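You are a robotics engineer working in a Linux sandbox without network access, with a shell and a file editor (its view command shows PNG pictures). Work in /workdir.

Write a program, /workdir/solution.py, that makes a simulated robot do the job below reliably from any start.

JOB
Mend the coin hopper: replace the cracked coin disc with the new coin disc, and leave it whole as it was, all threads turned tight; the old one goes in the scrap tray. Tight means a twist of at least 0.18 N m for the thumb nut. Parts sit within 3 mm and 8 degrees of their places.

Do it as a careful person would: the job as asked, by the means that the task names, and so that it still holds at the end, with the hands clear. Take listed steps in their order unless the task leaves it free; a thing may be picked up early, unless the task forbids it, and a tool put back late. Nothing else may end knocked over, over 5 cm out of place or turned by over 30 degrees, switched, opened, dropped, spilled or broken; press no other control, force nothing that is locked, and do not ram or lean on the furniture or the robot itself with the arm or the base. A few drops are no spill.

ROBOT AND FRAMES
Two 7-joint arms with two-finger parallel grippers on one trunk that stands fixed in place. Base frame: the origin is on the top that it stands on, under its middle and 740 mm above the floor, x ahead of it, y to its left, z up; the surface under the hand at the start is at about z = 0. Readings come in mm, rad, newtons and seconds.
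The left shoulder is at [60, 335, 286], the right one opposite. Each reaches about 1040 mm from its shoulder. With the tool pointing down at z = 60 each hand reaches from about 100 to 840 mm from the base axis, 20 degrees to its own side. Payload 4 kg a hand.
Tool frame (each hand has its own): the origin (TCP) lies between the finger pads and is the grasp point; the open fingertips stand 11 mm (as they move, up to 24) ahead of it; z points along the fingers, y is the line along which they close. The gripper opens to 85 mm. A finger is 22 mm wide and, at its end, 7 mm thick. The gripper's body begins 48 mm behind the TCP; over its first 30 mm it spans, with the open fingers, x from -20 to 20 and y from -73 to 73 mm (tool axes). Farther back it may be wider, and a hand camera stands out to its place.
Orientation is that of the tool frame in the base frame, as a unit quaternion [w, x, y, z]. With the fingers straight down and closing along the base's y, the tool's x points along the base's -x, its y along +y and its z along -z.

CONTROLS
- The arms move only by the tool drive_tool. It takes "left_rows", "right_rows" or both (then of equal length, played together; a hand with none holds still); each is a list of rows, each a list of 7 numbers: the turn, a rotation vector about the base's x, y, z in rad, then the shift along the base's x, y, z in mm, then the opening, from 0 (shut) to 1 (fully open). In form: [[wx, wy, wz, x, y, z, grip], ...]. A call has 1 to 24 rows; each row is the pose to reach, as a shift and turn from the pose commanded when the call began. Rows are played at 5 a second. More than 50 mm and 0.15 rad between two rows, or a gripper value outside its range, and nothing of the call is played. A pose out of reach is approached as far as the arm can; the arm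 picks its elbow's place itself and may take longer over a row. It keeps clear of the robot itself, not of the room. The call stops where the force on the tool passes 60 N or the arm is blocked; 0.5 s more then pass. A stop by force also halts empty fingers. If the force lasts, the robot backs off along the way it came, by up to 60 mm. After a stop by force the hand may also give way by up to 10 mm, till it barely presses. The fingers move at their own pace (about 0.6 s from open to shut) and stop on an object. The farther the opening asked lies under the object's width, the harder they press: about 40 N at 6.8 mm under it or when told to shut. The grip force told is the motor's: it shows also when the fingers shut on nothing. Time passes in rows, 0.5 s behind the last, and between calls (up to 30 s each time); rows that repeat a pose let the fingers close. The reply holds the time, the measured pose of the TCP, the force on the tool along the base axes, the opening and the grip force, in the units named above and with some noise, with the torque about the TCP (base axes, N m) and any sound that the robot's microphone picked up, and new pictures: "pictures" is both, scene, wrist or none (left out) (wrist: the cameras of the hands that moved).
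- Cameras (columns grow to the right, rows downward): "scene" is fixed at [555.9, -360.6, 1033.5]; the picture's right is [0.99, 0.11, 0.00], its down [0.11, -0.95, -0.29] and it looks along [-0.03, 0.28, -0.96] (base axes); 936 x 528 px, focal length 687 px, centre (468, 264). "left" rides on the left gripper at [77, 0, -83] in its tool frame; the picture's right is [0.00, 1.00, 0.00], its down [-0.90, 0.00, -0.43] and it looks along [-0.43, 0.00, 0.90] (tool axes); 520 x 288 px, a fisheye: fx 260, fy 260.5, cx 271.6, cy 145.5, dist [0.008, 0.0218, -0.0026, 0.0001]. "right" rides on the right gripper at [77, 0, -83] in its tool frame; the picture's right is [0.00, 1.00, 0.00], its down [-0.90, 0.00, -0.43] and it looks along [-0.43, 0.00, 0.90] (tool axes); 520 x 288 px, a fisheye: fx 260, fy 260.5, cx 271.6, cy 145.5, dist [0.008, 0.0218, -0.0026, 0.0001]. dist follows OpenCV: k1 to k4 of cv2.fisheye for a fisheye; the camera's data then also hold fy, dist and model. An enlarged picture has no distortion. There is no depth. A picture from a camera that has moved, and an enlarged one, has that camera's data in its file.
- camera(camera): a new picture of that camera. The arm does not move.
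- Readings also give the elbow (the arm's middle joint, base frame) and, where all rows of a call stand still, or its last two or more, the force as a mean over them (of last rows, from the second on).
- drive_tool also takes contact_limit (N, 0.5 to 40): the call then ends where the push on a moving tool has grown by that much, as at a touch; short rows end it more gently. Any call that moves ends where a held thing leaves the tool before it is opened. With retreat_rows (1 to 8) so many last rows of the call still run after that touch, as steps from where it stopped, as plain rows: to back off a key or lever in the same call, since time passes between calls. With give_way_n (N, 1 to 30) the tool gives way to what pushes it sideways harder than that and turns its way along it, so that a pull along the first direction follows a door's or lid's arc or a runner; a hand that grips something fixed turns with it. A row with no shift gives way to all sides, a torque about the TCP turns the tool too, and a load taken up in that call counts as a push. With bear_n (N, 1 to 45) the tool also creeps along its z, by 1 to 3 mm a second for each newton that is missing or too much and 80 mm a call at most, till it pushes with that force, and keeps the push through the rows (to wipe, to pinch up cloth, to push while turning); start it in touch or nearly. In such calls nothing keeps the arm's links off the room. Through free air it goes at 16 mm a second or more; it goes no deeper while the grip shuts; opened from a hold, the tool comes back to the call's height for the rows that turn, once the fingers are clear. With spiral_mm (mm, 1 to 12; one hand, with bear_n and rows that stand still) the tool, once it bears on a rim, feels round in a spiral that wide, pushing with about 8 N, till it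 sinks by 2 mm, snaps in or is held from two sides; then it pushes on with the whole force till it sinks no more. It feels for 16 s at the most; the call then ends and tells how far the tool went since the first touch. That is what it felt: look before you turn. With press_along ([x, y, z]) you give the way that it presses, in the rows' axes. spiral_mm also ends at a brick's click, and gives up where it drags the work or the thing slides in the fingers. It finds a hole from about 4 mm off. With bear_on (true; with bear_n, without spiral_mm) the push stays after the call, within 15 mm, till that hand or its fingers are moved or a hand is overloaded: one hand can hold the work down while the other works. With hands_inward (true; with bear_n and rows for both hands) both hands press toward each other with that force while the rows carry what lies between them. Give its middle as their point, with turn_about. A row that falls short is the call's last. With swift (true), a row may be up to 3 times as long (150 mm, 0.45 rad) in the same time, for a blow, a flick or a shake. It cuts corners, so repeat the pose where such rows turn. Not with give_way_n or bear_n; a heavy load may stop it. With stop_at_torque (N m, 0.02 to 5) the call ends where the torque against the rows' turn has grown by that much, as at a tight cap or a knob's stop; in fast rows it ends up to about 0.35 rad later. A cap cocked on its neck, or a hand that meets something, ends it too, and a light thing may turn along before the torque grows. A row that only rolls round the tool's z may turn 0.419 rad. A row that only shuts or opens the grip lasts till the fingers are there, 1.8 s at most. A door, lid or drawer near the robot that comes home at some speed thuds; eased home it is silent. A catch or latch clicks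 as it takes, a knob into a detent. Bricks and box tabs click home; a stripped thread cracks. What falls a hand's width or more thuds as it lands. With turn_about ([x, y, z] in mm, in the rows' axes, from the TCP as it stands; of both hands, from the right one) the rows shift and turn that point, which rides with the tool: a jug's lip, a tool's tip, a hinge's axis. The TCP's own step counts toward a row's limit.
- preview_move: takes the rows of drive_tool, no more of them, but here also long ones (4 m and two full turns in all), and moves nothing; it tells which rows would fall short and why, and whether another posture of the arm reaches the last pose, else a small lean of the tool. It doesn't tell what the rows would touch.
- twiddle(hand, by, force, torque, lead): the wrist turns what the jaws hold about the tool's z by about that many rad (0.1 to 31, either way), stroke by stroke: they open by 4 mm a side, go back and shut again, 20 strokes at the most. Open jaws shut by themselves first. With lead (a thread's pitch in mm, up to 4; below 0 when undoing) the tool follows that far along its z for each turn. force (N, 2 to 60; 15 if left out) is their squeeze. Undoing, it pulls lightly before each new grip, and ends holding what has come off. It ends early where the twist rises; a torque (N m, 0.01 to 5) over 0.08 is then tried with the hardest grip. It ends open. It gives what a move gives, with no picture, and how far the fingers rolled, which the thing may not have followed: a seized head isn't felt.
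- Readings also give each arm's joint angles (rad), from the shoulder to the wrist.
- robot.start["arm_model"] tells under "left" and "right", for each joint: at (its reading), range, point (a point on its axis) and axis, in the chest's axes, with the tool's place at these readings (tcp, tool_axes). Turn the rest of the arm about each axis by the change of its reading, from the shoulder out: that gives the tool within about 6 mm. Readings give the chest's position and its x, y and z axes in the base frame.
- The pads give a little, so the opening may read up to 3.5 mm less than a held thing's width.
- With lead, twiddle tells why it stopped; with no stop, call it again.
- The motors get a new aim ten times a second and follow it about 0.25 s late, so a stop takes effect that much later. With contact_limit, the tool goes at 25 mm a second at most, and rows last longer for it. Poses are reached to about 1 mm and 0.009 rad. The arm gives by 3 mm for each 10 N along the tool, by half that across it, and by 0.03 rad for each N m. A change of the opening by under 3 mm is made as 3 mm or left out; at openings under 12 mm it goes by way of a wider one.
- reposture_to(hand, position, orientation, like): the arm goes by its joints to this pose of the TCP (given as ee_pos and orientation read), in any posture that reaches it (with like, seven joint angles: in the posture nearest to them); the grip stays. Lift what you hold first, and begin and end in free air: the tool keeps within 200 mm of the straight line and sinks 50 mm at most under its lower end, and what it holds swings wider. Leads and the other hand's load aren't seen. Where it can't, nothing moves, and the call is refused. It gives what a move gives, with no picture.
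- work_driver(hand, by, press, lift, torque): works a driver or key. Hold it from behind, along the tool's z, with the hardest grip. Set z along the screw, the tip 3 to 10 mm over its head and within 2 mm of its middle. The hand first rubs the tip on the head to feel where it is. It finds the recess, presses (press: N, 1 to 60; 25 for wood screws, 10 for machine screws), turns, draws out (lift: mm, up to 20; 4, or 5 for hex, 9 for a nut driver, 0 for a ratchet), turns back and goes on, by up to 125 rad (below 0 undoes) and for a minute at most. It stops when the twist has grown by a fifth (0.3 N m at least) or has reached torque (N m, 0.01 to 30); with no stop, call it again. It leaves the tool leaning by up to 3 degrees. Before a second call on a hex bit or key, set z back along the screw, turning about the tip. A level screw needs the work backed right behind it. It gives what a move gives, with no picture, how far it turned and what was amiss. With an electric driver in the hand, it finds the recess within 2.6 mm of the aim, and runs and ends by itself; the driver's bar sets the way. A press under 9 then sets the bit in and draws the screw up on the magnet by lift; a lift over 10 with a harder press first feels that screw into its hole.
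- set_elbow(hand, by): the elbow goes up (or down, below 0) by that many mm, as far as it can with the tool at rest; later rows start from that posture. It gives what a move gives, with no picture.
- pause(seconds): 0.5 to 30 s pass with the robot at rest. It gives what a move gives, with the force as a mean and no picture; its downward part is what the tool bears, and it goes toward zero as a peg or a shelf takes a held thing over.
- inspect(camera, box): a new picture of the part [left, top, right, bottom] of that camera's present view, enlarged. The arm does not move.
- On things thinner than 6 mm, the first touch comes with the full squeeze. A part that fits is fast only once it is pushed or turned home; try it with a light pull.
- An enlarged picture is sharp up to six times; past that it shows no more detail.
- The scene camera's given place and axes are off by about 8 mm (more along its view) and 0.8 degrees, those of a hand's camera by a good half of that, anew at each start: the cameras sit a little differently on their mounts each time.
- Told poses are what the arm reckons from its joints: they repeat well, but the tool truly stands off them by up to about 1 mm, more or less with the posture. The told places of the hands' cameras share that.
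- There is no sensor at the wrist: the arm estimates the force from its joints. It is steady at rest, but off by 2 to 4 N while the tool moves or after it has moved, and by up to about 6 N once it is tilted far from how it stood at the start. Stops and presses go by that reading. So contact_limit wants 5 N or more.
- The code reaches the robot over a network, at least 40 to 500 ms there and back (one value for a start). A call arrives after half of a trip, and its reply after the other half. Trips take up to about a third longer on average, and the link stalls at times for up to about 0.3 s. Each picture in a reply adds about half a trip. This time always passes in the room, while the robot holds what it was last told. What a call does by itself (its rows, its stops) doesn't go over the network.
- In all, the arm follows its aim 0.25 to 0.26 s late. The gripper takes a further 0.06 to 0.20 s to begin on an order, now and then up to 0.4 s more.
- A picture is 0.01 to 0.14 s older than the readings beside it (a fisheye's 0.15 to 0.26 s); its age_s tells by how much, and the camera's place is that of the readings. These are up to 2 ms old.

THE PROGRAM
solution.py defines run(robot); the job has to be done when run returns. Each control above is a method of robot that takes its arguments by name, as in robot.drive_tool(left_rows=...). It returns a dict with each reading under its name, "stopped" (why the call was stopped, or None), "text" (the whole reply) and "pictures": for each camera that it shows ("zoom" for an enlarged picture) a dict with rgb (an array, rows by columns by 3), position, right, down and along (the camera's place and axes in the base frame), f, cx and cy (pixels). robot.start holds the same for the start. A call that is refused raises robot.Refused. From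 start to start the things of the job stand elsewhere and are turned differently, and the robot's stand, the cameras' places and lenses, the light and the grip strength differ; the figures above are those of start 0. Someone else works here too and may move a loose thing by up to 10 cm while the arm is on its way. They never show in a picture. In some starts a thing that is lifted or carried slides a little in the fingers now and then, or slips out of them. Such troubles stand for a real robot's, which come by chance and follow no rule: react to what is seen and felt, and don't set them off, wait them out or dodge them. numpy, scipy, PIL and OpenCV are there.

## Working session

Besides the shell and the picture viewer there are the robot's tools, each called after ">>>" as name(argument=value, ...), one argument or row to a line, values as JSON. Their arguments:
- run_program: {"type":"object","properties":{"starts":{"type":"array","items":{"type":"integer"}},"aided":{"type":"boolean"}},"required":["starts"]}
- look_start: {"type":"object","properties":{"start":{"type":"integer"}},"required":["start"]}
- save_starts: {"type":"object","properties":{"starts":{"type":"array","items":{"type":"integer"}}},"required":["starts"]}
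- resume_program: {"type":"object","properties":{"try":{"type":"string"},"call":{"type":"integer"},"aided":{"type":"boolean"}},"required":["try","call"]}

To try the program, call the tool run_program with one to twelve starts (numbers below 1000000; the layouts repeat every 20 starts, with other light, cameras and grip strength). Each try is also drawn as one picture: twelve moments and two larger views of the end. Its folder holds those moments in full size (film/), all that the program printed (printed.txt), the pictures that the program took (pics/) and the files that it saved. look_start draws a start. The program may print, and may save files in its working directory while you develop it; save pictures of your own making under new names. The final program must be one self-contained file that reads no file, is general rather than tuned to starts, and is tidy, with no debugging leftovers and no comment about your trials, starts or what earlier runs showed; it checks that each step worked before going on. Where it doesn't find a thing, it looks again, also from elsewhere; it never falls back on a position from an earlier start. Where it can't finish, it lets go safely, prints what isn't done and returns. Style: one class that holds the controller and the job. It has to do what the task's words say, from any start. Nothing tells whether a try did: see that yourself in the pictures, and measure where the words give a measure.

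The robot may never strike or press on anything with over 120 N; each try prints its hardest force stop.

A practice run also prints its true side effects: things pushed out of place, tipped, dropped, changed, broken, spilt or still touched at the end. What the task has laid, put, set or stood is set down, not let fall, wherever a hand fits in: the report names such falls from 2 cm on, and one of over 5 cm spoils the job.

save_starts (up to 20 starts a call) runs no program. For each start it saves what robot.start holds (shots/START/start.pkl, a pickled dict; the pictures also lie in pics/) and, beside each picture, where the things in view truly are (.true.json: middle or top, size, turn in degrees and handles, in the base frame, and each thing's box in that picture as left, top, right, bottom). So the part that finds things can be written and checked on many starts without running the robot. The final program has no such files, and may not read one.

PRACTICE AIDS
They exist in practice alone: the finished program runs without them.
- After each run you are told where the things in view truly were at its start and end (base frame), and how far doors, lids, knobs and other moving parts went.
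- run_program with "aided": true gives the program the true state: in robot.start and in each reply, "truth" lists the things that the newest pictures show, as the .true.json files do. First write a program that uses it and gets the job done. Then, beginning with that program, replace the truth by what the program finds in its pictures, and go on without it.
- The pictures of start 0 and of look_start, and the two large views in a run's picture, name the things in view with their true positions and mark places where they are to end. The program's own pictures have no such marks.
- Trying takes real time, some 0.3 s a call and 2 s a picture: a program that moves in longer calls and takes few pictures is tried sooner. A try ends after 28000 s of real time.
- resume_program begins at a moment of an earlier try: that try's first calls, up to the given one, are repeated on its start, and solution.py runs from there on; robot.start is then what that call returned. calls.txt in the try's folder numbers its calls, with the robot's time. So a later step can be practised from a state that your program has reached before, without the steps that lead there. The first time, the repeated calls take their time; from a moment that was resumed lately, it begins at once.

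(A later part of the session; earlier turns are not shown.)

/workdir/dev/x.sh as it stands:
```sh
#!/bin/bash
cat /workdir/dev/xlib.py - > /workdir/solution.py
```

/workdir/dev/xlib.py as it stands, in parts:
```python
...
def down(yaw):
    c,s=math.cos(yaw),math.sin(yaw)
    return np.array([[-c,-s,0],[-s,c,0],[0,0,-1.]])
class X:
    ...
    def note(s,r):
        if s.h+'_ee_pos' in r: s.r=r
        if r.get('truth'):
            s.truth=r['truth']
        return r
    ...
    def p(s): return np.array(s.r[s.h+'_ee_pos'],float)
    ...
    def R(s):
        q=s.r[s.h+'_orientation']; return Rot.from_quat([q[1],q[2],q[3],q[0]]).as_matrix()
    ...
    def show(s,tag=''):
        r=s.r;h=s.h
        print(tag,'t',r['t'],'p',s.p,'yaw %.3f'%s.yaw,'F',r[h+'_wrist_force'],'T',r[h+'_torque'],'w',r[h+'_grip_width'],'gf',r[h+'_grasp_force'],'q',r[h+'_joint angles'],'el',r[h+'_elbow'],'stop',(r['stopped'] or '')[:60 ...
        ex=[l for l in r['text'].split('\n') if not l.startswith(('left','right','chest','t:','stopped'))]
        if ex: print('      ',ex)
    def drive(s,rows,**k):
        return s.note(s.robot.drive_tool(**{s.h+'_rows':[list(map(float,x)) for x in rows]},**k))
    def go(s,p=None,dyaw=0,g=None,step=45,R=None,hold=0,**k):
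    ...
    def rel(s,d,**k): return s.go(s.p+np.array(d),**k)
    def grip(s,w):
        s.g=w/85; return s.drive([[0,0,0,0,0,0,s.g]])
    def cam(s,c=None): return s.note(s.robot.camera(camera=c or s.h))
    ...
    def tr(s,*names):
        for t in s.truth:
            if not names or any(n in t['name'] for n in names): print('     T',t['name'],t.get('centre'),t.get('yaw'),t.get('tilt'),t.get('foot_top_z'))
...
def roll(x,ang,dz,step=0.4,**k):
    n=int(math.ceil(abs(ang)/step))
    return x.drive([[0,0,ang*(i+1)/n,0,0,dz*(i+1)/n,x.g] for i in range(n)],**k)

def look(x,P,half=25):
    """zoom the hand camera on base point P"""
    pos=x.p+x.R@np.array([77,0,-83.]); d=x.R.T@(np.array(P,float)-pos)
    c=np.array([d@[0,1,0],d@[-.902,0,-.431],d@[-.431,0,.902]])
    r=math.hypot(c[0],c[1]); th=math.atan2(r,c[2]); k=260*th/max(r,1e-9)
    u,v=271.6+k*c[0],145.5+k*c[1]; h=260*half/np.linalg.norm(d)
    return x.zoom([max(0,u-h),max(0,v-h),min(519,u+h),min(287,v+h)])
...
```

View /workdir/v.png

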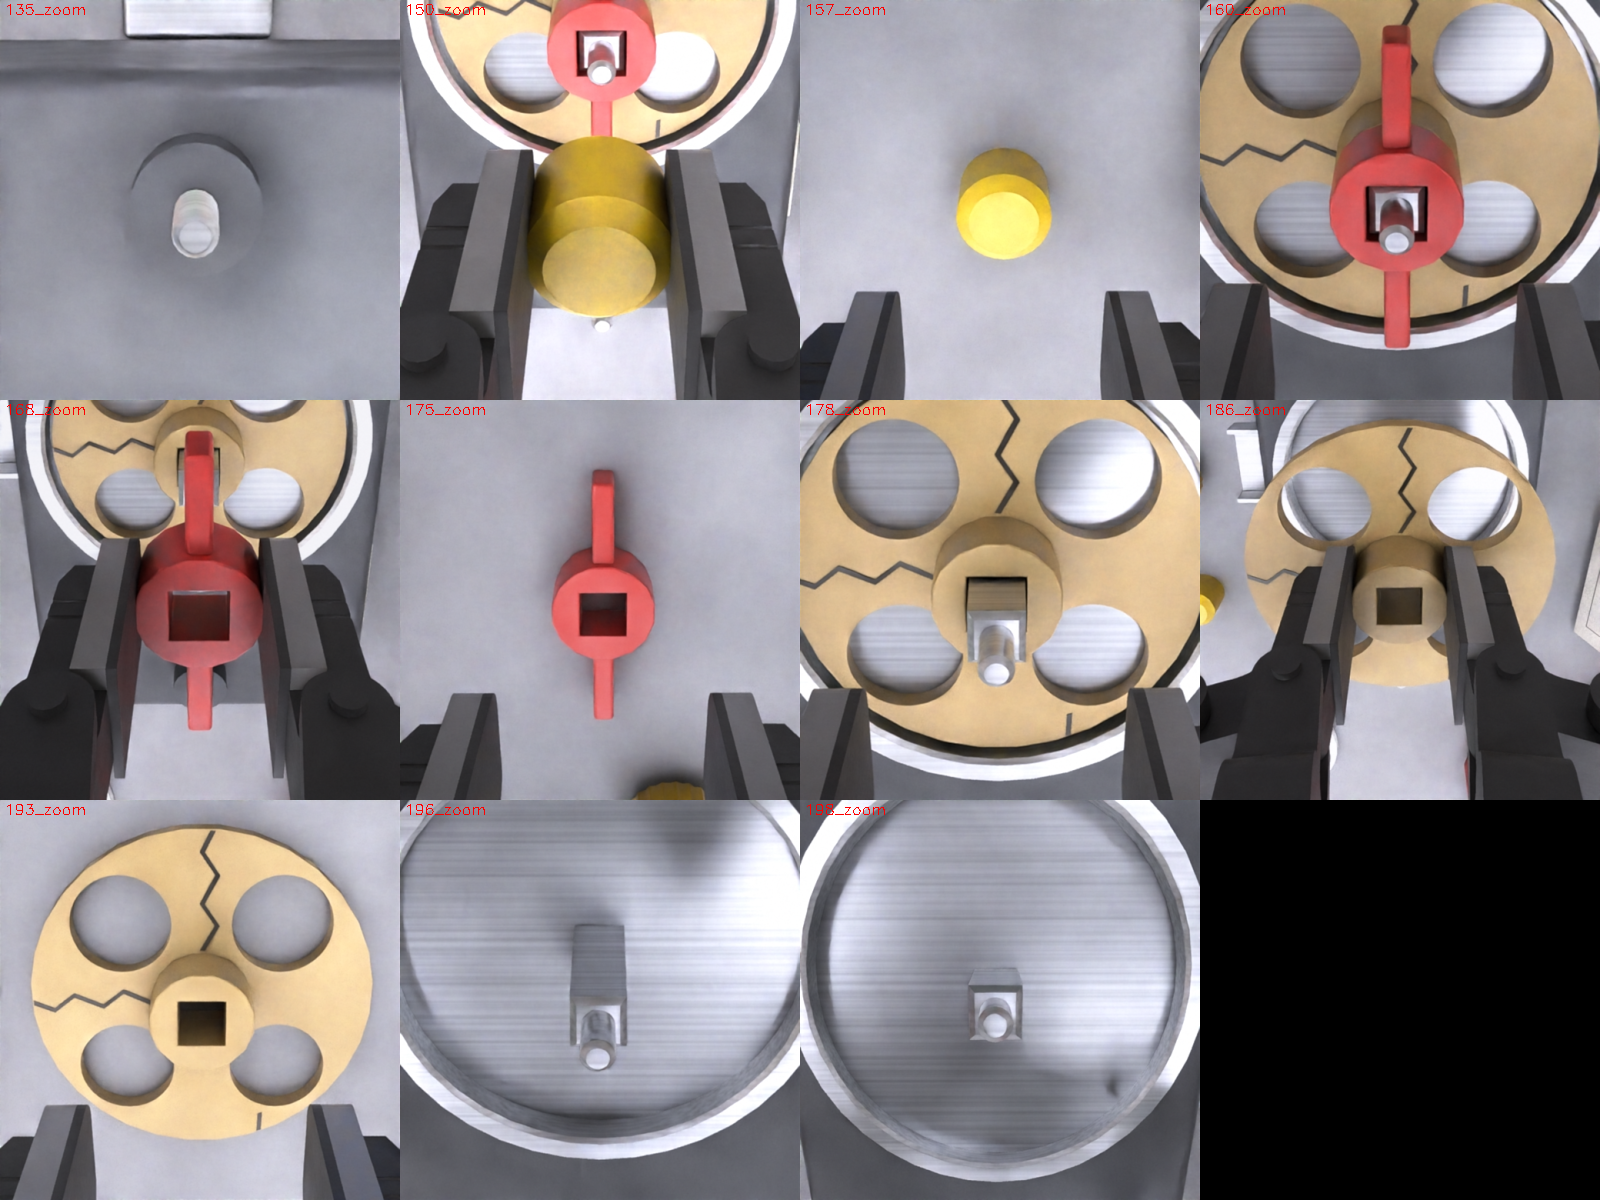

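```bash
cd /workdir; tail -2 runs/009_start0/calls.txt; python3 - <<'E'
s=open('dev/xlib.py').read()
s=s.replace("'q',r[h+'_joint angles'],'el',r[h+'_elbow']","'q7',r[h+'_joint angles'][6]")
s+='''
def fine(x,p,R=None):
    for i in range(2):
        x.go(p,R=R)
def pick(x,xy,z,yaw,opening,close=0):
    x.go([*x.p[:2],170]); x.go([*xy,170],R=down(yaw),g=opening); x.note(x.robot.set_elbow(hand=x.h,by=300)); x.go([*xy,z+30],R=down(yaw)); x.go([*xy,z],R=down(yaw)); x.grip(close); x.show('picked'); x.go([*xy,170])
'''
open('dev/xlib.py','w').write(s)
E
dev/x.sh <<'E'
def run(robot):
    x=X(robot); t0=time.time()
    H=np.array([500,-20,0.])
    def put(name,xy,z0,z1,yaw,lim,op):
        x.go([*xy,170],R=down(yaw)); x.go([*xy,z0],R=down(yaw)); x.go([*xy,z0],R=down(yaw)); x.show('over '+name)
        x.go([*xy,z1],step=4,contact_limit=lim); x.show('in '+name); 
        x.grip(op); x.rel([0,0,40]); x.cam(); x.tr(name)
    pick(x,[713,-104],31,math.radians(11),36); put('coin disc',H[:2],125,70,0,8,36)
    pick(x,[331,-149],26,0,36); put('stirrer',H[:2],122,85,0,8,36)
    pick(x,[591,-129],26,0,34); 
    x.go(H+[0,0,170]); x.go(H+[0,0,122]); x.go(H+[0,0,122]); x.go(H+[0,0,100],step=4,contact_limit=6); x.show('cap touch')
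    for i in range(8):
        x.drive([[0,0,0,0,0,-1.5,0]]); x.show('push')
        if x.r['right_wrist_force'][2]>35: break
    x.cam(); x.tr('cap'); x.drive([[0,0,0,0,0,10,0]]); x.show('relax'); x.grip(34); x.rel([0,0,40]); x.cam(); x.tr('cap')
    pick(x,[500,-268.5],61,0,24); put('bowl',[500,-68.5],135,108,0,8,24)
    pick(x,[400,-130],33,0,38,22); N=H+[-88,0,0]
    x.go(N+[0,0,170]);  x.go(N+[0,0,110]); x.go(N+[0,0,110]); x.go(N+[0,0,90],step=4,contact_limit=6); x.show('nut touch'); x.cam(); x.tr('nut')
    for i in range(11):
        r=roll(x,-4.2,-4.2/6.283,stop_at_torque=0.3); x.show('roll'); x.cam(); x.tr('nut')
        if r['stopped']: break
        x.grip(35); roll(x,4.2,0); x.grip(22)
    x.grip(0); x.show('hard')
    for i in range(16):
        roll(x,-0.08,0); x.show('step'); x.cam(); x.tr('nut')
    print('real',time.time()-t0)
E
```

```text
182 346.1 s drive_tool
183 347.4 s drive_tool
```

>>> resume_program(
  try="runs/009_start0",
  call=168,
  aided=true,
)

```text
start 0: the program ran to its end; ended at 463 s after 118 calls; force stops 0; side effects: wj hop nut0 is still touched; picture: runs/010_start0/film.png
truly, at the start (base frame, mm): coin disc middle [713.0, -104.0, 10.0], turned 101.0 degrees; stirrer middle [500.0, -20.0, 72.0], turned 0.0 degrees; hopper bowl middle [500.0, -20.0, 81.0], turned 0.0 degrees; spindle cap middle [500.0, -20.0, 89.0], turned 0.0 degrees; thumb nut middle [412.0, -20.0, 67.0], turned 0.0 degrees; thumb nut middle [588.0, -20.0, 67.0], turned 0.0 degrees; cracked coin disc middle [500.0, -20.0, 56.0], turned 0.0 degrees; scrap top [757.0, 100.0, 4.0], turned 23.0 degrees; coin hopper leaflet middle [409.0, 181.0, 133.0], turned -2.0 degrees
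truly, at the end (base frame, mm): coin disc middle [500.0, -20.0, 56.0], turned 90.0 degrees; stirrer middle [500.0, -20.0, 72.0], turned 0.0 degrees; hopper bowl middle [500.0, -20.0, 81.0], turned 0.0 degrees; spindle cap middle [500.0, -20.0, 89.0], turned 0.0 degrees; thumb nut middle [412.0, -20.0, 71.0], turned -69.0 degrees; thumb nut middle [520.0, -130.0, 9.0], turned 118.0 degrees; cracked coin disc middle [661.0, -270.0, 10.0], turned 0.0 degrees; scrap top [757.0, 100.0, 4.0], turned 23.0 degrees; coin hopper leaflet middle [409.0, 181.0, 133.0], turned -2.0 degrees; scrap tray middle [757.0, 100.0, 18.0], turned 23.0 degrees
7 -1.319 stop 
     T thumb nut [412.0, -20.0, 71.0] -24.0 0 [63.0, 80.0]
     T thumb nut [520.0, -130.0, 9.0] 118.0 0 [0.0, 17.0]
step t 453.1 p [411.9 -20.8  95. ] yaw 1.630 F [0.3, 0.5, 0.3] T [-0.08, 0.08, 0.03] w 28.1 gf 39.0 q7 -1.4 stop 
     T thumb nut [412.0, -20.0, 71.0] -29.0 0 [63.0, 80.0]
     T thumb nut [520.0, -130.0, 9.0] 118.0 0 [0.0, 17.0]
step t 454.1 p [411.9 -20.8  95. ] yaw 1.555 F [0.6, -0.6, 0.2] T [0.05, 0.01, -0.02] w 28.1 gf 38.5 q7 -1.468 stop 
     T thumb nut [412.0, -20.0, 71.0] -33.0 0 [63.0, 80.0]
     T thumb nut [520.0, -130.0, 9.0] 118.0 0 [0.0, 17.0]
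step t 455.5 p [411.8 -20.8  95. ] yaw 1.475 F [-0.2, 0.7, 0.5] T [-0.18, -0.04, 0.0] w 28.1 gf 38.9 q7 -1.543 stop 
     T thumb nut [412.0, -20.0, 71.0] -37.0 0 [63.0, 80.0]
     T thumb nut [520.0, -130.0, 9.0] 118.0 0 [0.0, 17.0]
step t 456.5 p [411.8 -20.7  95. ] yaw 1.392 F [-1.7, -0.5, -1.3] T [0.13, 0.06, -0.01] w 28.1 gf 38.8 q7 -1.618 stop 
     T thumb nut [412.0, -20.0, 71.0] -42.0 0 [63.0, 80.0]
     T thumb nut [520.0, -130.0, 9.0] 118.0 0 [0.0, 17.0]
step t 457.6 p [411.8 -20.7  95.2] yaw 1.317 F [-1.8, 0.9, -0.7] T [0.05, -0.13, 0.2] w 28.1 gf 38.8 q7 -1.689 stop 
     T thumb nut [412.0, -20.0, 71.0] -46.0 0 [63.0, 80.0]
     T thumb nut [520.0, -130.0, 9.0] 118.0 0 [0.0, 17.0]
step t 458.6 p [411.7 -20.6  95.1] yaw 1.234 F [-4.1, -1.2, -0.5] T [0.13, -0.4, 0.16] w 28.1 gf 38.7 q7 -1.761 stop 
     T thumb nut [412.0, -20.0, 71.0] -51.0 0 [63.0, 80.0]
     T thumb nut [520.0, -130.0, 9.0] 118.0 0 [0.0, 17.0]
step t 459.7 p [411.7 -20.6  95.1] yaw 1.158 F [-2.6, -1.1, -1.4] T [0.11, -0.12, -0.09] w 28.1 gf 38.3 q7 -1.833 stop 
     T thumb nut [412.0, -20.0, 71.0] -55.0 0 [63.0, 80.0]
     T thumb nut [520.0, -130.0, 9.0] 118.0 0 [0.0, 17.0]
step t 460.7 p [411.6 -20.7  95.1] yaw 1.071 F [-3.5, -0.9, -0.3] T [0.14, -0.12, 0.2] w 28.1 gf 39.0 q7 -1.908 stop 
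     T thumb nut [412.0, -20.0, 71.0] -60.0 0 [63.0, 80.0]
     T thumb nut [520.0, -130.0, 9.0] 118.0 0 [0.0, 17.0]
step t 461.8 p [411.6 -20.6  95.1] yaw 0.994 F [-2.0, -1.5, 0.9] T [0.24, 0.18, 0.01] w 28.1 gf 38.2 q7 -1.981 stop 
     T thumb nut [412.0, -20.0, 71.0] -65.0 0 [62.0, 80.0]
     T thumb nut [520.0, -130.0, 9.0] 118.0 0 [0.0, 17.0]
step t 462.9 p [411.5 -20.5  95.1] yaw 0.913 F [-3.5, 0.1, 1.5] T [-0.2, -0.24, 0.04] w 28.1 gf 39.0 q7 -2.059 stop 
     T thumb nut [412.0, -20.0, 71.0] -69.0 0 [62.0, 80.0]
     T thumb nut [520.0, -130.0, 9.0] 118.0 0 [0.0, 17.0]
real 232.05822825431824
```

```bash
cd /workdir; d=$(ls -d runs/*|tail -1); cat $d/printed.txt | grep -v "520.0, -130\|cracked" | cut -c1-170
```

```text
picked t 337.7 p [ 712.9 -103.8   31.1] yaw 0.198 F [1.3, -0.3, 0.1] T [0.11, 0.19, -0.02] w 24.0 gf 39.7 q7 2.686 stop 
over coin disc t 342.8 p [499.7 -20.  124. ] yaw -0.008 F [1.1, 0.4, 0.1] T [0.03, -0.02, -0.05] w 24.0 gf 39.9 q7 1.888 stop 
in coin disc t 346.4 p [500.4 -19.9  77.3] yaw -0.008 F [1.1, 0.9, -0.3] T [-0.12, 0.18, 0.16] w 24.0 gf 40.0 q7 1.857 stop stopped in row 14 (right hand): the force on t
     T coin disc [500.0, -20.0, 56.0] 90.0 0 [46.0, 65.0]
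picked t 357.3 p [ 331.2 -148.8   26.3] yaw 0.000 F [-1.3, 1.1, 0.9] T [-0.08, -0.24, 0.07] w 24.0 gf 39.9 q7 1.934 stop 
over stirrer t 363.0 p [499.9 -20.2 122.4] yaw -0.000 F [0.6, -0.1, 0.2] T [0.25, 0.01, -0.07] w 24.0 gf 40.0 q7 2.178 stop 
in stirrer t 365.8 p [500.1 -20.   91.1] yaw -0.000 F [-0.5, 0.7, 0.3] T [-0.23, -0.07, -0.08] w 24.0 gf 40.2 q7 2.157 stop stopped in row 10 (right hand): the force on t
     T stirrer [500.0, -20.0, 72.0] 0.0 0 [65.0, 79.0]
picked t 376.2 p [ 590.7 -128.9   27. ] yaw -0.008 F [-0.6, -1.1, 0.3] T [0.16, -0.13, 0.15] w 21.6 gf 39.6 q7 2.583 stop 
cap touch t 384.2 p [500.2 -20.1 108. ] yaw -0.006 F [2.0, 1.2, 1.1] T [-0.19, 0.19, 0.05] w 21.6 gf 39.9 q7 2.332 stop stopped in row 6 (right hand): the force on the to
push t 385.1 p [500.3 -20.  107.9] yaw -0.006 F [1.2, 0.4, 4.5] T [-0.2, 0.22, 0.05] w 21.6 gf 39.6 q7 2.332 stop 
push t 385.9 p [500.5 -20.  107.9] yaw -0.006 F [0.9, 0.3, 6.0] T [-0.23, 0.23, 0.05] w 21.6 gf 39.7 q7 2.332 stop 
push t 386.7 p [500.4 -20.1 107.8] yaw -0.006 F [1.8, 0.2, 7.2] T [-0.22, 0.21, 0.04] w 21.6 gf 39.7 q7 2.33 stop 
push t 387.6 p [500.4 -20.  107.8] yaw -0.006 F [0.8, -0.5, 10.6] T [-0.23, 0.23, 0.05] w 21.6 gf 40.5 q7 2.328 stop 
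push t 388.4 p [500.4 -20.  107.7] yaw -0.006 F [0.3, -0.9, 12.4] T [-0.24, 0.25, 0.05] w 21.6 gf 40.4 q7 2.328 stop 
push t 389.3 p [500.3 -20.5 106.8] yaw -0.006 F [0.4, -2.1, 14.4] T [-0.26, 0.42, 0.16] w 21.6 gf 40.2 q7 2.328 stop 
       ['heard: snap']
push t 390.1 p [500.3 -20.5 106.7] yaw -0.008 F [-1.8, -3.8, 16.6] T [-0.28, 0.4, 0.13] w 21.6 gf 39.7 q7 2.327 stop 
push t 391.0 p [500.4 -20.5 106.6] yaw -0.008 F [-2.9, -4.6, 20.2] T [-0.31, 0.43, 0.15] w 21.6 gf 39.9 q7 2.327 stop 
     T spindle cap [500.0, -20.0, 89.0] 0.0 0 [80.0, 99.0]
relax t 392.0 p [500.4 -20.5 106.5] yaw -0.008 F [4.7, -0.6, 2.3] T [-0.18, 0.29, 0.16] w 21.6 gf 39.3 q7 2.327 stop 
     T spindle cap [500.0, -20.0, 89.0] 0.0 0 [80.0, 99.0]
picked t 402.7 p [ 498.8 -267.8   60.5] yaw 0.004 F [-0.3, -0.9, -0.9] T [0.2, -0.13, 0.14] w 4.8 gf 37.0 q7 2.761 stop 
over bowl t 407.3 p [500.  -68.9 134.9] yaw -0.000 F [1.3, 0.2, -1.3] T [-0.04, 0.02, 0.02] w 4.8 gf 37.6 q7 2.419 stop 
in bowl t 409.0 p [499.2 -67.4 125.7] yaw -0.004 F [3.0, 0.0, -1.4] T [0.1, 0.38, 0.13] w 4.8 gf 37.4 q7 2.402 stop stopped in row 5 (right hand): the force on the tool c
     T hopper bowl [500.0, -20.0, 81.0] 0.0 0 [54.0, 108.0]
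picked t 419.5 p [ 400.1 -130.2   32.8] yaw -0.002 F [0.3, 0.2, -2.1] T [-0.01, -0.12, -0.09] w 27.6 gf 23.6 q7 2.295 stop 
nut touch t 426.0 p [412.2 -20.1  96.6] yaw -0.002 F [1.7, -1.2, 0.4] T [0.13, 0.18, -0.11] w 27.6 gf 22.8 q7 2.175 stop stopped in row 6 (right hand): the force on the t
     T thumb nut [412.0, -20.0, 73.0] 117.0 0 [64.0, 81.0]
roll t 432.1 p [412.1 -19.9  96.2] yaw 2.078 F [0.0, 1.7, -0.6] T [-0.28, 0.01, 0.02] w 27.6 gf 23.0 q7 -0.988 stop 
     T thumb nut [412.0, -20.0, 72.0] -125.0 0 [63.0, 80.0]
roll t 444.3 p [412.3 -20.7  95.1] yaw 2.188 F [3.0, -1.1, -1.4] T [0.0, 0.22, -0.04] w 28.1 gf 23.7 q7 -0.901 stop stopped in row 11 (right hand): the torque grew by the
     T thumb nut [412.0, -20.0, 71.0] 3.0 0 [63.0, 80.0]
hard t 445.9 p [412.3 -20.7  95.1] yaw 2.190 F [2.5, -0.2, -1.2] T [0.01, 0.25, -0.03] w 28.1 gf 38.8 q7 -0.901 stop 
step t 446.7 p [412.3 -20.7  95.1] yaw 2.113 F [1.3, 0.9, -0.8] T [-0.07, 0.25, -0.08] w 28.1 gf 39.0 q7 -0.97 stop 
     T thumb nut [412.0, -20.0, 71.0] -1.0 0 [63.0, 80.0]
step t 447.8 p [412.2 -20.8  95.1] yaw 2.027 F [1.4, -1.5, -0.2] T [0.28, 0.22, -0.05] w 28.1 gf 38.9 q7 -1.045 stop 
     T thumb nut [412.0, -20.0, 71.0] -6.0 0 [63.0, 80.0]
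step t 448.8 p [412.1 -20.8  95.1] yaw 1.951 F [-0.2, -1.9, 0.1] T [0.29, -0.04, 0.01] w 28.1 gf 39.0 q7 -1.115 stop 
     T thumb nut [412.0, -20.0, 71.0] -10.0 0 [63.0, 80.0]
step t 449.9 p [412.1 -20.8  95.1] yaw 1.872 F [-0.4, -0.1, 0.1] T [0.05, -0.21, -0.02] w 28.1 gf 39.1 q7 -1.185 stop 
     T thumb nut [412.0, -20.0, 71.0] -15.0 0 [63.0, 80.0]
step t 451.0 p [412.  -20.8  95. ] yaw 1.792 F [0.7, 0.9, 1.0] T [-0.03, -0.16, -0.03] w 28.1 gf 38.7 q7 -1.258 stop 
     T thumb nut [412.0, -20.0, 71.0] -19.0 0 [63.0, 80.0]
step t 452.0 p [412.  -20.8  95. ] yaw 1.718 F [1.2, 0.0, 0.8] T [0.0, 0.21, -0.24] w 28.1 gf 38.8 q7 -1.319 stop 
     T thumb nut [412.0, -20.0, 71.0] -24.0 0 [63.0, 80.0]
step t 453.1 p [411.9 -20.8  95. ] yaw 1.630 F [0.3, 0.5, 0.3] T [-0.08, 0.08, 0.03] w 28.1 gf 39.0 q7 -1.4 stop 
     T thumb nut [412.0, -20.0, 71.0] -29.0 0 [63.0, 80.0]
step t 454.1 p [411.9 -20.8  95. ] yaw 1.555 F [0.6, -0.6, 0.2] T [0.05, 0.01, -0.02] w 28.1 gf 38.5 q7 -1.468 stop 
     T thumb nut [412.0, -20.0, 71.0] -33.0 0 [63.0, 80.0]
step t 455.5 p [411.8 -20.8  95. ] yaw 1.475 F [-0.2, 0.7, 0.5] T [-0.18, -0.04, 0.0] w 28.1 gf 38.9 q7 -1.543 stop 
     T thumb nut [412.0, -20.0, 71.0] -37.0 0 [63.0, 80.0]
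step t 456.5 p [411.8 -20.7  95. ] yaw 1.392 F [-1.7, -0.5, -1.3] T [0.13, 0.06, -0.01] w 28.1 gf 38.8 q7 -1.618 stop 
     T thumb nut [412.0, -20.0, 71.0] -42.0 0 [63.0, 80.0]
step t 457.6 p [411.8 -20.7  95.2] yaw 1.317 F [-1.8, 0.9, -0.7] T [0.05, -0.13, 0.2] w 28.1 gf 38.8 q7 -1.689 stop 
     T thumb nut [412.0, -20.0, 71.0] -46.0 0 [63.0, 80.0]
step t 458.6 p [411.7 -20.6  95.1] yaw 1.234 F [-4.1, -1.2, -0.5] T [0.13, -0.4, 0.16] w 28.1 gf 38.7 q7 -1.761 stop 
     T thumb nut [412.0, -20.0, 71.0] -51.0 0 [63.0, 80.0]
step t 459.7 p [411.7 -20.6  95.1] yaw 1.158 F [-2.6, -1.1, -1.4] T [0.11, -0.12, -0.09] w 28.1 gf 38.3 q7 -1.833 stop 
     T thumb nut [412.0, -20.0, 71.0] -55.0 0 [63.0, 80.0]
step t 460.7 p [411.6 -20.7  95.1] yaw 1.071 F [-3.5, -0.9, -0.3] T [0.14, -0.12, 0.2] w 28.1 gf 39.0 q7 -1.908 stop 
     T thumb nut [412.0, -20.0, 71.0] -60.0 0 [63.0, 80.0]
step t 461.8 p [411.6 -20.6  95.1] yaw 0.994 F [-2.0, -1.5, 0.9] T [0.24, 0.18, 0.01] w 28.1 gf 38.2 q7 -1.981 stop 
     T thumb nut [412.0, -20.0, 71.0] -65.0 0 [62.0, 80.0]
step t 462.9 p [411.5 -20.5  95.1] yaw 0.913 F [-3.5, 0.1, 1.5] T [-0.2, -0.24, 0.04] w 28.1 gf 39.0 q7 -2.059 stop 
     T thumb nut [412.0, -20.0, 71.0] -69.0 0 [62.0, 80.0]
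real 232.05822825431824
```

```bash
cd /workdir; tail -1 runs/010_start0/calls.txt; dev/x.sh <<'E'
def run(robot):
    x=X(robot); t0=time.time()
    def st(tag):
        r=x.r; r2=x.cam(); n=[t for t in x.truth if t['name']=='thumb nut' and t['centre'][2]>50][0]
        print(tag,x.p,'yaw %.0f'%math.degrees(x.yaw),'F',r['right_wrist_force'],'T',r['right_torque'],'gf',r['right_grasp_force'],'w',r['right_grip_width'],'nut',n['yaw'],n['foot_top_z'][0],(r['stopped'] or '')[:50],[l for l in r['text'].split('\n') if 'heard' in l])
    # 6.0 turns from free to seat; 1.52 done
    for i in range(6):
        x.grip(35); roll(x,4.2,0); x.grip(22); roll(x,-4.2,-4.2/6.283); st('roll')
    x.grip(35); roll(x,4.2,0); x.grip(22)
    for i in range(21):
        roll(x,-0.2,-0.03); st('step')
    x.grip(35); roll(x,4.2,0); x.grip(22)
    for i in range(5):
        roll(x,-0.2,0); st('step')
    x.grip(0)
    for i in range(12):
        roll(x,-0.1,0); st('hard')
    print('real',time.time()-t0)
E
```

```text
286 463.0 s camera
```

>>> resume_program(
  try="runs/010_start0",
  call=286,
  aided=true,
)

```text
start 0: the program ran to its end; ended at 585 s after 113 calls; force stops 0; side effects: wj hop nut0 is still touched; picture: runs/011_start0/film.png
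truly, at the start (base frame, mm): coin disc middle [713.0, -104.0, 10.0], turned 101.0 degrees; stirrer middle [500.0, -20.0, 72.0], turned 0.0 degrees; hopper bowl middle [500.0, -20.0, 81.0], turned 0.0 degrees; spindle cap middle [500.0, -20.0, 89.0], turned 0.0 degrees; thumb nut middle [412.0, -20.0, 67.0], turned 0.0 degrees; thumb nut middle [588.0, -20.0, 67.0], turned 0.0 degrees; cracked coin disc middle [500.0, -20.0, 56.0], turned 0.0 degrees; scrap top [757.0, 100.0, 4.0], turned 23.0 degrees; coin hopper leaflet middle [409.0, 181.0, 133.0], turned -2.0 degrees
truly, at the end (base frame, mm): coin disc middle [500.0, -20.0, 56.0], turned 90.0 degrees; stirrer middle [500.0, -20.0, 72.0], turned 0.0 degrees; hopper bowl middle [501.0, -19.0, 81.0], turned 0.0 degrees; spindle cap middle [500.0, -20.0, 89.0], turned 0.0 degrees; thumb nut middle [412.0, -20.0, 67.0], turned 92.0 degrees; thumb nut middle [520.0, -130.0, 9.0], turned 118.0 degrees; cracked coin disc middle [661.0, -270.0, 10.0], turned 0.0 degrees; scrap top [757.0, 100.0, 4.0], turned 23.0 degrees; coin hopper leaflet middle [409.0, 181.0, 133.0], turned -2.0 degrees; scrap tray middle [757.0, 100.0, 18.0], turned 23.0 degrees
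step [412.  -20.3  90.5] yaw 110 F [-0.3, 3.2, -1.5] T [0.08, 0.09, 0.17] gf 24.0 w 26.8 nut 110.0 58.0  []
step [412.1 -20.8  90.5] yaw 99 F [0.7, 2.7, -0.2] T [0.03, 0.12, 0.22] gf 23.9 w 26.8 nut 101.0 58.0  []
step [412.1 -21.2  90.5] yaw 87 F [0.2, -2.2, -1.7] T [0.01, 0.08, 0.07] gf 23.3 w 28.1 nut 100.0 58.0  []
step [412.1 -20.2  90.6] yaw 75 F [-0.1, 0.1, -0.2] T [-0.25, -0.13, 0.11] gf 23.5 w 27.6 nut 100.0 58.0  []
step [411.6 -21.2  90.8] yaw 64 F [-3.8, -1.1, 0.5] T [0.19, -0.05, 0.19] gf 22.5 w 26.4 nut 100.0 58.0  []
step [412.1 -20.4  90.3] yaw 52 F [-2.4, -0.2, 0.8] T [0.12, 0.09, 0.01] gf 22.8 w 27.6 nut 99.0 58.0  []
step [412.4 -20.7  90.7] yaw -79 F [0.8, -1.1, 1.2] T [0.22, 0.07, -0.08] gf 20.7 w 26.8 nut 99.0 58.0  []
step [412.4 -20.5  90.8] yaw -90 F [2.2, 0.8, 1.1] T [-0.16, 0.11, 0.32] gf 22.8 w 27.6 nut 99.0 58.0  []
step [412.4 -20.4  90.7] yaw -101 F [2.3, 2.1, -0.6] T [0.02, 0.09, 0.11] gf 24.5 w 28.1 nut 99.0 58.0  []
step [412.4 -20.4  91. ] yaw -113 F [1.0, -0.1, 0.1] T [-0.08, 0.14, -0.03] gf 22.2 w 27.1 nut 99.0 58.0  []
step [412.3 -20.6  90.8] yaw -124 F [0.9, 1.1, -0.8] T [-0.21, 0.09, 0.25] gf 22.6 w 27.6 nut 99.0 58.0  []
hard [412.3 -20.6  90.8] yaw -129 F [0.7, 1.3, 0.0] T [-0.12, -0.09, 0.55] gf 39.8 w 27.6 nut 96.0 58.0  []
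hard [412.4 -20.5  90.7] yaw -135 F [1.9, 0.5, -3.9] T [-0.02, -0.15, 0.17] gf 39.9 w 28.1 nut 96.0 58.0  []
hard [412.2 -20.7  91. ] yaw -141 F [0.1, 0.2, -3.5] T [0.05, -0.26, 0.07] gf 39.7 w 28.1 nut 96.0 58.0  []
hard [412.9 -20.3  91.1] yaw -147 F [0.1, 3.0, -0.8] T [-0.14, -0.28, -0.1] gf 39.2 w 27.6 nut 96.0 58.0  []
hard [412.2 -20.6  91.3] yaw -153 F [-0.7, 1.2, -0.7] T [0.2, -0.13, -0.01] gf 37.8 w 26.8 nut 96.0 58.0  []
hard [412.8 -20.3  91.4] yaw -158 F [2.0, 0.2, -1.7] T [0.23, 0.19, 0.26] gf 36.8 w 26.8 nut 96.0 58.0  []
hard [412.5 -20.5  91.4] yaw -164 F [0.4, 1.0, -2.6] T [-0.23, 0.04, 0.41] gf 37.8 w 27.1 nut 93.0 58.0  []
hard [412.6 -20.5  91.5] yaw -170 F [0.0, -0.9, -2.4] T [0.22, -0.01, 0.34] gf 39.9 w 27.6 nut 93.0 58.0  []
hard [412.7 -20.6  91.6] yaw -176 F [1.1, -0.9, -1.1] T [0.07, 0.1, 0.22] gf 39.6 w 28.1 nut 92.0 58.0  []
hard [412.3 -20.6  91.5] yaw 179 F [0.0, -0.1, -1.3] T [0.22, -0.17, 0.12] gf 40.1 w 28.1 nut 92.0 58.0  []
hard [412.8 -20.6  91.6] yaw 173 F [0.7, 0.1, -1.1] T [0.28, 0.08, 0.01] gf 39.1 w 27.6 nut 92.0 58.0  []
hard [413.  -20.6  91.7] yaw 167 F [2.3, -1.2, 0.0] T [-0.02, 0.19, -0.3] gf 36.6 w 26.8 nut 92.0 58.0  []
real 308.91817355155945
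```

```bash
cd /workdir; d=$(ls -d runs/*|tail -1); cat $d/printed.txt | cut -c1-170
```

```text
roll [412.2 -20.   94.6] yaw 52 F [0.8, 1.2, 0.0] T [0.21, 0.13, -0.08] gf 22.9 w 26.4 nut 52.0 62.0  []
roll [412.  -20.2  93.9] yaw 52 F [0.6, 2.7, 0.1] T [-0.03, -0.03, 0.08] gf 22.8 w 27.6 nut 169.0 61.0  []
roll [412.3 -19.6  93.2] yaw 52 F [-1.9, 0.8, 0.0] T [0.34, -0.12, -0.1] gf 24.1 w 28.1 nut -70.0 60.0  []
roll [412.3 -19.7  92.6] yaw 52 F [0.4, 1.0, -0.5] T [-0.02, 0.21, -0.18] gf 22.5 w 26.4 nut 52.0 60.0  []
roll [412.3 -19.7  91.9] yaw 52 F [1.6, 2.5, -0.1] T [-0.07, 0.33, -0.11] gf 23.2 w 27.6 nut 170.0 59.0  []
roll [411.9 -20.4  91. ] yaw 52 F [0.2, 1.2, -0.6] T [0.16, 0.03, 0.05] gf 24.0 w 27.6 nut -68.0 59.0  []
step [412.6 -20.5  90.9] yaw -79 F [-0.5, 0.9, 1.6] T [0.11, -0.14, 0.07] gf 23.0 w 26.8 nut -79.0 58.0  []
step [412.5 -20.6  90.9] yaw -90 F [0.2, 0.7, 0.9] T [-0.09, -0.05, 0.11] gf 23.1 w 26.8 nut -91.0 58.0  []
step [412.4 -20.6  90.8] yaw -101 F [0.0, -0.2, 0.5] T [0.1, -0.11, 0.01] gf 23.6 w 26.8 nut -102.0 58.0  []
step [412.3 -20.6  90.8] yaw -113 F [0.5, 0.2, -0.2] T [0.0, 0.13, 0.22] gf 23.4 w 26.8 nut -113.0 58.0  []
step [412.2 -20.6  90.8] yaw -124 F [0.2, 0.1, -1.4] T [-0.01, 0.08, 0.07] gf 23.7 w 26.8 nut -125.0 58.0  []
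step [412.2 -20.9  90.8] yaw -136 F [0.7, -0.6, 0.5] T [0.16, -0.06, 0.09] gf 22.9 w 26.8 nut -136.0 58.0  []
step [412.1 -20.8  90.7] yaw -147 F [1.0, 0.9, 1.3] T [-0.19, 0.02, 0.03] gf 23.5 w 26.8 nut -148.0 58.0  []
step [412.1 -20.7  90.7] yaw -158 F [-2.0, -1.1, 1.0] T [0.09, -0.11, 0.04] gf 23.8 w 26.8 nut -159.0 58.0  []
step [412.1 -20.6  90.7] yaw -170 F [-1.5, 1.9, -2.6] T [-0.32, 0.14, 0.14] gf 23.4 w 26.8 nut -170.0 58.0  []
step [412.1 -20.5  90.6] yaw 178 F [-2.2, 0.6, -1.8] T [0.03, -0.05, 0.13] gf 23.6 w 26.8 nut 178.0 58.0  []
step [412.1 -20.4  90.6] yaw 167 F [-1.6, 0.5, 1.0] T [0.04, 0.27, -0.02] gf 23.6 w 26.8 nut 167.0 58.0  []
step [412.1 -20.4  90.6] yaw 156 F [-0.5, 1.1, 0.0] T [0.14, 0.16, -0.02] gf 23.0 w 26.8 nut 155.0 58.0  []
step [412.2 -20.4  90.6] yaw 144 F [-2.8, 2.7, -0.9] T [-0.17, 0.16, 0.09] gf 23.3 w 26.8 nut 144.0 58.0  []
step [411.9 -20.4  90.5] yaw 132 F [0.2, 2.9, -1.2] T [0.07, 0.33, -0.12] gf 23.4 w 26.4 nut 132.0 58.0  []
step [411.9 -20.3  90.4] yaw 121 F [0.3, 2.4, 0.5] T [0.13, 0.29, 0.03] gf 22.8 w 26.4 nut 121.0 58.0  []
step [412.  -20.3  90.5] yaw 110 F [-0.3, 3.2, -1.5] T [0.08, 0.09, 0.17] gf 24.0 w 26.8 nut 110.0 58.0  []
step [412.1 -20.8  90.5] yaw 99 F [0.7, 2.7, -0.2] T [0.03, 0.12, 0.22] gf 23.9 w 26.8 nut 101.0 58.0  []
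step [412.1 -21.2  90.5] yaw 87 F [0.2, -2.2, -1.7] T [0.01, 0.08, 0.07] gf 23.3 w 28.1 nut 100.0 58.0  []
step [412.1 -20.2  90.6] yaw 75 F [-0.1, 0.1, -0.2] T [-0.25, -0.13, 0.11] gf 23.5 w 27.6 nut 100.0 58.0  []
step [411.6 -21.2  90.8] yaw 64 F [-3.8, -1.1, 0.5] T [0.19, -0.05, 0.19] gf 22.5 w 26.4 nut 100.0 58.0  []
step [412.1 -20.4  90.3] yaw 52 F [-2.4, -0.2, 0.8] T [0.12, 0.09, 0.01] gf 22.8 w 27.6 nut 99.0 58.0  []
step [412.4 -20.7  90.7] yaw -79 F [0.8, -1.1, 1.2] T [0.22, 0.07, -0.08] gf 20.7 w 26.8 nut 99.0 58.0  []
step [412.4 -20.5  90.8] yaw -90 F [2.2, 0.8, 1.1] T [-0.16, 0.11, 0.32] gf 22.8 w 27.6 nut 99.0 58.0  []
step [412.4 -20.4  90.7] yaw -101 F [2.3, 2.1, -0.6] T [0.02, 0.09, 0.11] gf 24.5 w 28.1 nut 99.0 58.0  []
step [412.4 -20.4  91. ] yaw -113 F [1.0, -0.1, 0.1] T [-0.08, 0.14, -0.03] gf 22.2 w 27.1 nut 99.0 58.0  []
step [412.3 -20.6  90.8] yaw -124 F [0.9, 1.1, -0.8] T [-0.21, 0.09, 0.25] gf 22.6 w 27.6 nut 99.0 58.0  []
hard [412.3 -20.6  90.8] yaw -129 F [0.7, 1.3, 0.0] T [-0.12, -0.09, 0.55] gf 39.8 w 27.6 nut 96.0 58.0  []
hard [412.4 -20.5  90.7] yaw -135 F [1.9, 0.5, -3.9] T [-0.02, -0.15, 0.17] gf 39.9 w 28.1 nut 96.0 58.0  []
hard [412.2 -20.7  91. ] yaw -141 F [0.1, 0.2, -3.5] T [0.05, -0.26, 0.07] gf 39.7 w 28.1 nut 96.0 58.0  []
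hard [412.9 -20.3  91.1] yaw -147 F [0.1, 3.0, -0.8] T [-0.14, -0.28, -0.1] gf 39.2 w 27.6 nut 96.0 58.0  []
hard [412.2 -20.6  91.3] yaw -153 F [-0.7, 1.2, -0.7] T [0.2, -0.13, -0.01] gf 37.8 w 26.8 nut 96.0 58.0  []
hard [412.8 -20.3  91.4] yaw -158 F [2.0, 0.2, -1.7] T [0.23, 0.19, 0.26] gf 36.8 w 26.8 nut 96.0 58.0  []
hard [412.5 -20.5  91.4] yaw -164 F [0.4, 1.0, -2.6] T [-0.23, 0.04, 0.41] gf 37.8 w 27.1 nut 93.0 58.0  []
hard [412.6 -20.5  91.5] yaw -170 F [0.0, -0.9, -2.4] T [0.22, -0.01, 0.34] gf 39.9 w 27.6 nut 93.0 58.0  []
hard [412.7 -20.6  91.6] yaw -176 F [1.1, -0.9, -1.1] T [0.07, 0.1, 0.22] gf 39.6 w 28.1 nut 92.0 58.0  []
hard [412.3 -20.6  91.5] yaw 179 F [0.0, -0.1, -1.3] T [0.22, -0.17, 0.12] gf 40.1 w 28.1 nut 92.0 58.0  []
hard [412.8 -20.6  91.6] yaw 173 F [0.7, 0.1, -1.1] T [0.28, 0.08, 0.01] gf 39.1 w 27.6 nut 92.0 58.0  []
hard [413.  -20.6  91.7] yaw 167 F [2.3, -1.2, 0.0] T [-0.02, 0.19, -0.3] gf 36.6 w 26.8 nut 92.0 58.0  []
real 308.91817355155945
```

```bash
cd /workdir
cat >> dev/xlib.py <<'E'
import builtins
_log=open('log.txt','w')
def print(*a,**k): builtins.print(*a,file=_log,flush=True)
def wrap(a): return (a+math.pi)%(2*math.pi)-math.pi
def azim(x,p): return math.atan2(p[1]-(335 if x.h=='left' else -335),p[0]-60)
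def goto(x,p,rho,**k):
    cur=x.r[x.h+'_joint angles'][6]*(1 if x.h=='right' else -1)
    r0=x.yaw-azim(x,x.p)+math.pi; r0=cur+wrap(r0-cur)
    return x.go(p,dyaw=rho-r0+wrap(azim(x,p)-azim(x,x.p)),**k)
def up(x): x.note(x.robot.set_elbow(hand=x.h,by=300))
E
dev/x.sh <<'E'
def run(robot):
    x=X(robot); t0=time.time()
    T={t['name']:t for t in robot.start['truth']}
    H=np.array(T['hopper bowl']['centre']); H[2]=0
    x.go([*x.p[:2],300])
    for rho,z,side,fw in ((2.3,250,40,30),(0.8,170,-35,0),(-0.8,250,-45,30),(-2.3,170,35,0)):
        yaw=rho+azim(x,H)-math.pi; R=down(yaw)
        goto(x,H+[0,0,z]+R[:,1]*side+R[:,0]*fw,rho); up(x); x.drive([[0,0,0,0,0,0,1]]); x.show('view'); x.cam(); look(x,H+[0,0,75],115)
    def tr(name):
        for t in x.truth:
            if t['name']==name: return t
    D=np.array(T['coin disc']['centre']); D[2]=0
    goto(x,D+[0,0,200],-1.5,g=40,hold=2); x.show('over disc'); x.cam(); x.tr('coin disc','scrap')
    for k in range(3):
        t=tr('coin disc')
        if not t: break
        D=np.array(t['centre']); D[2]=0
        x.go(D+[0,0,90],hold=2,g=38); look(x,D+[0,0,10],55); x.cam(); x.tr('coin disc')
        D2=np.array(tr('coin disc')['centre']); D2[2]=0
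        if np.linalg.norm(D2-D)>3: print('MOVED'); x.go(D2+[0,0,90]); D=D2
        x.go(D+[0,0,31]); x.grip(0); x.show('picked')
        for d in ([0,0,60],[0,0,90],[-60,-80,0],[60,80,0],[0,0,-140]):
            r=x.rel(d,hold=2); x.show('carry'); x.cam(); t=tr('coin disc')
            if t: print('    rel',np.array(t['centre'])-x.p,t['yaw'],t['tilt'])
            if d[2]==90: look(x,x.p+[0,0,-20],50)
            if r['stopped']: print('LOST'); break
        else:
            x.rel([0,0,-16],step=8,contact_limit=6); x.show('set')
        x.grip(38); x.go([*x.p[:2],max(150,x.p[2])]); x.cam(); x.tr('coin disc')
    x.go([*x.p[:2],200])
    S=np.array(T['scrap']['top']); v=S[:2]-[60,-335]; n=np.linalg.norm(v); P=np.array([60,-335])+v*min(1,670/n)
    goto(x,[*P,200],0,hold=2,g=85); x.show('tray'); x.cam(); x.tr('scrap')
    q=x.r['right_orientation']; j=list(x.r['right_joint angles'])
    Rq=Rot.from_matrix(down(2.0+azim(x,H)-math.pi)).as_quat()
    try:
        x.note(robot.reposture_to(hand='right',position=list(H+[0,-100,200]),orientation=[Rq[3],*Rq[:3]],like=[azim(x,H),0.6,0,1.5,0,1.0,2.0])); x.show('reposture'); print(x.r['right_joint angles'])
    except robot.Refused as e: print(e)
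    x.cam('scene')
    print('real',time.time()-t0)
E
```

```text
(no output)
```

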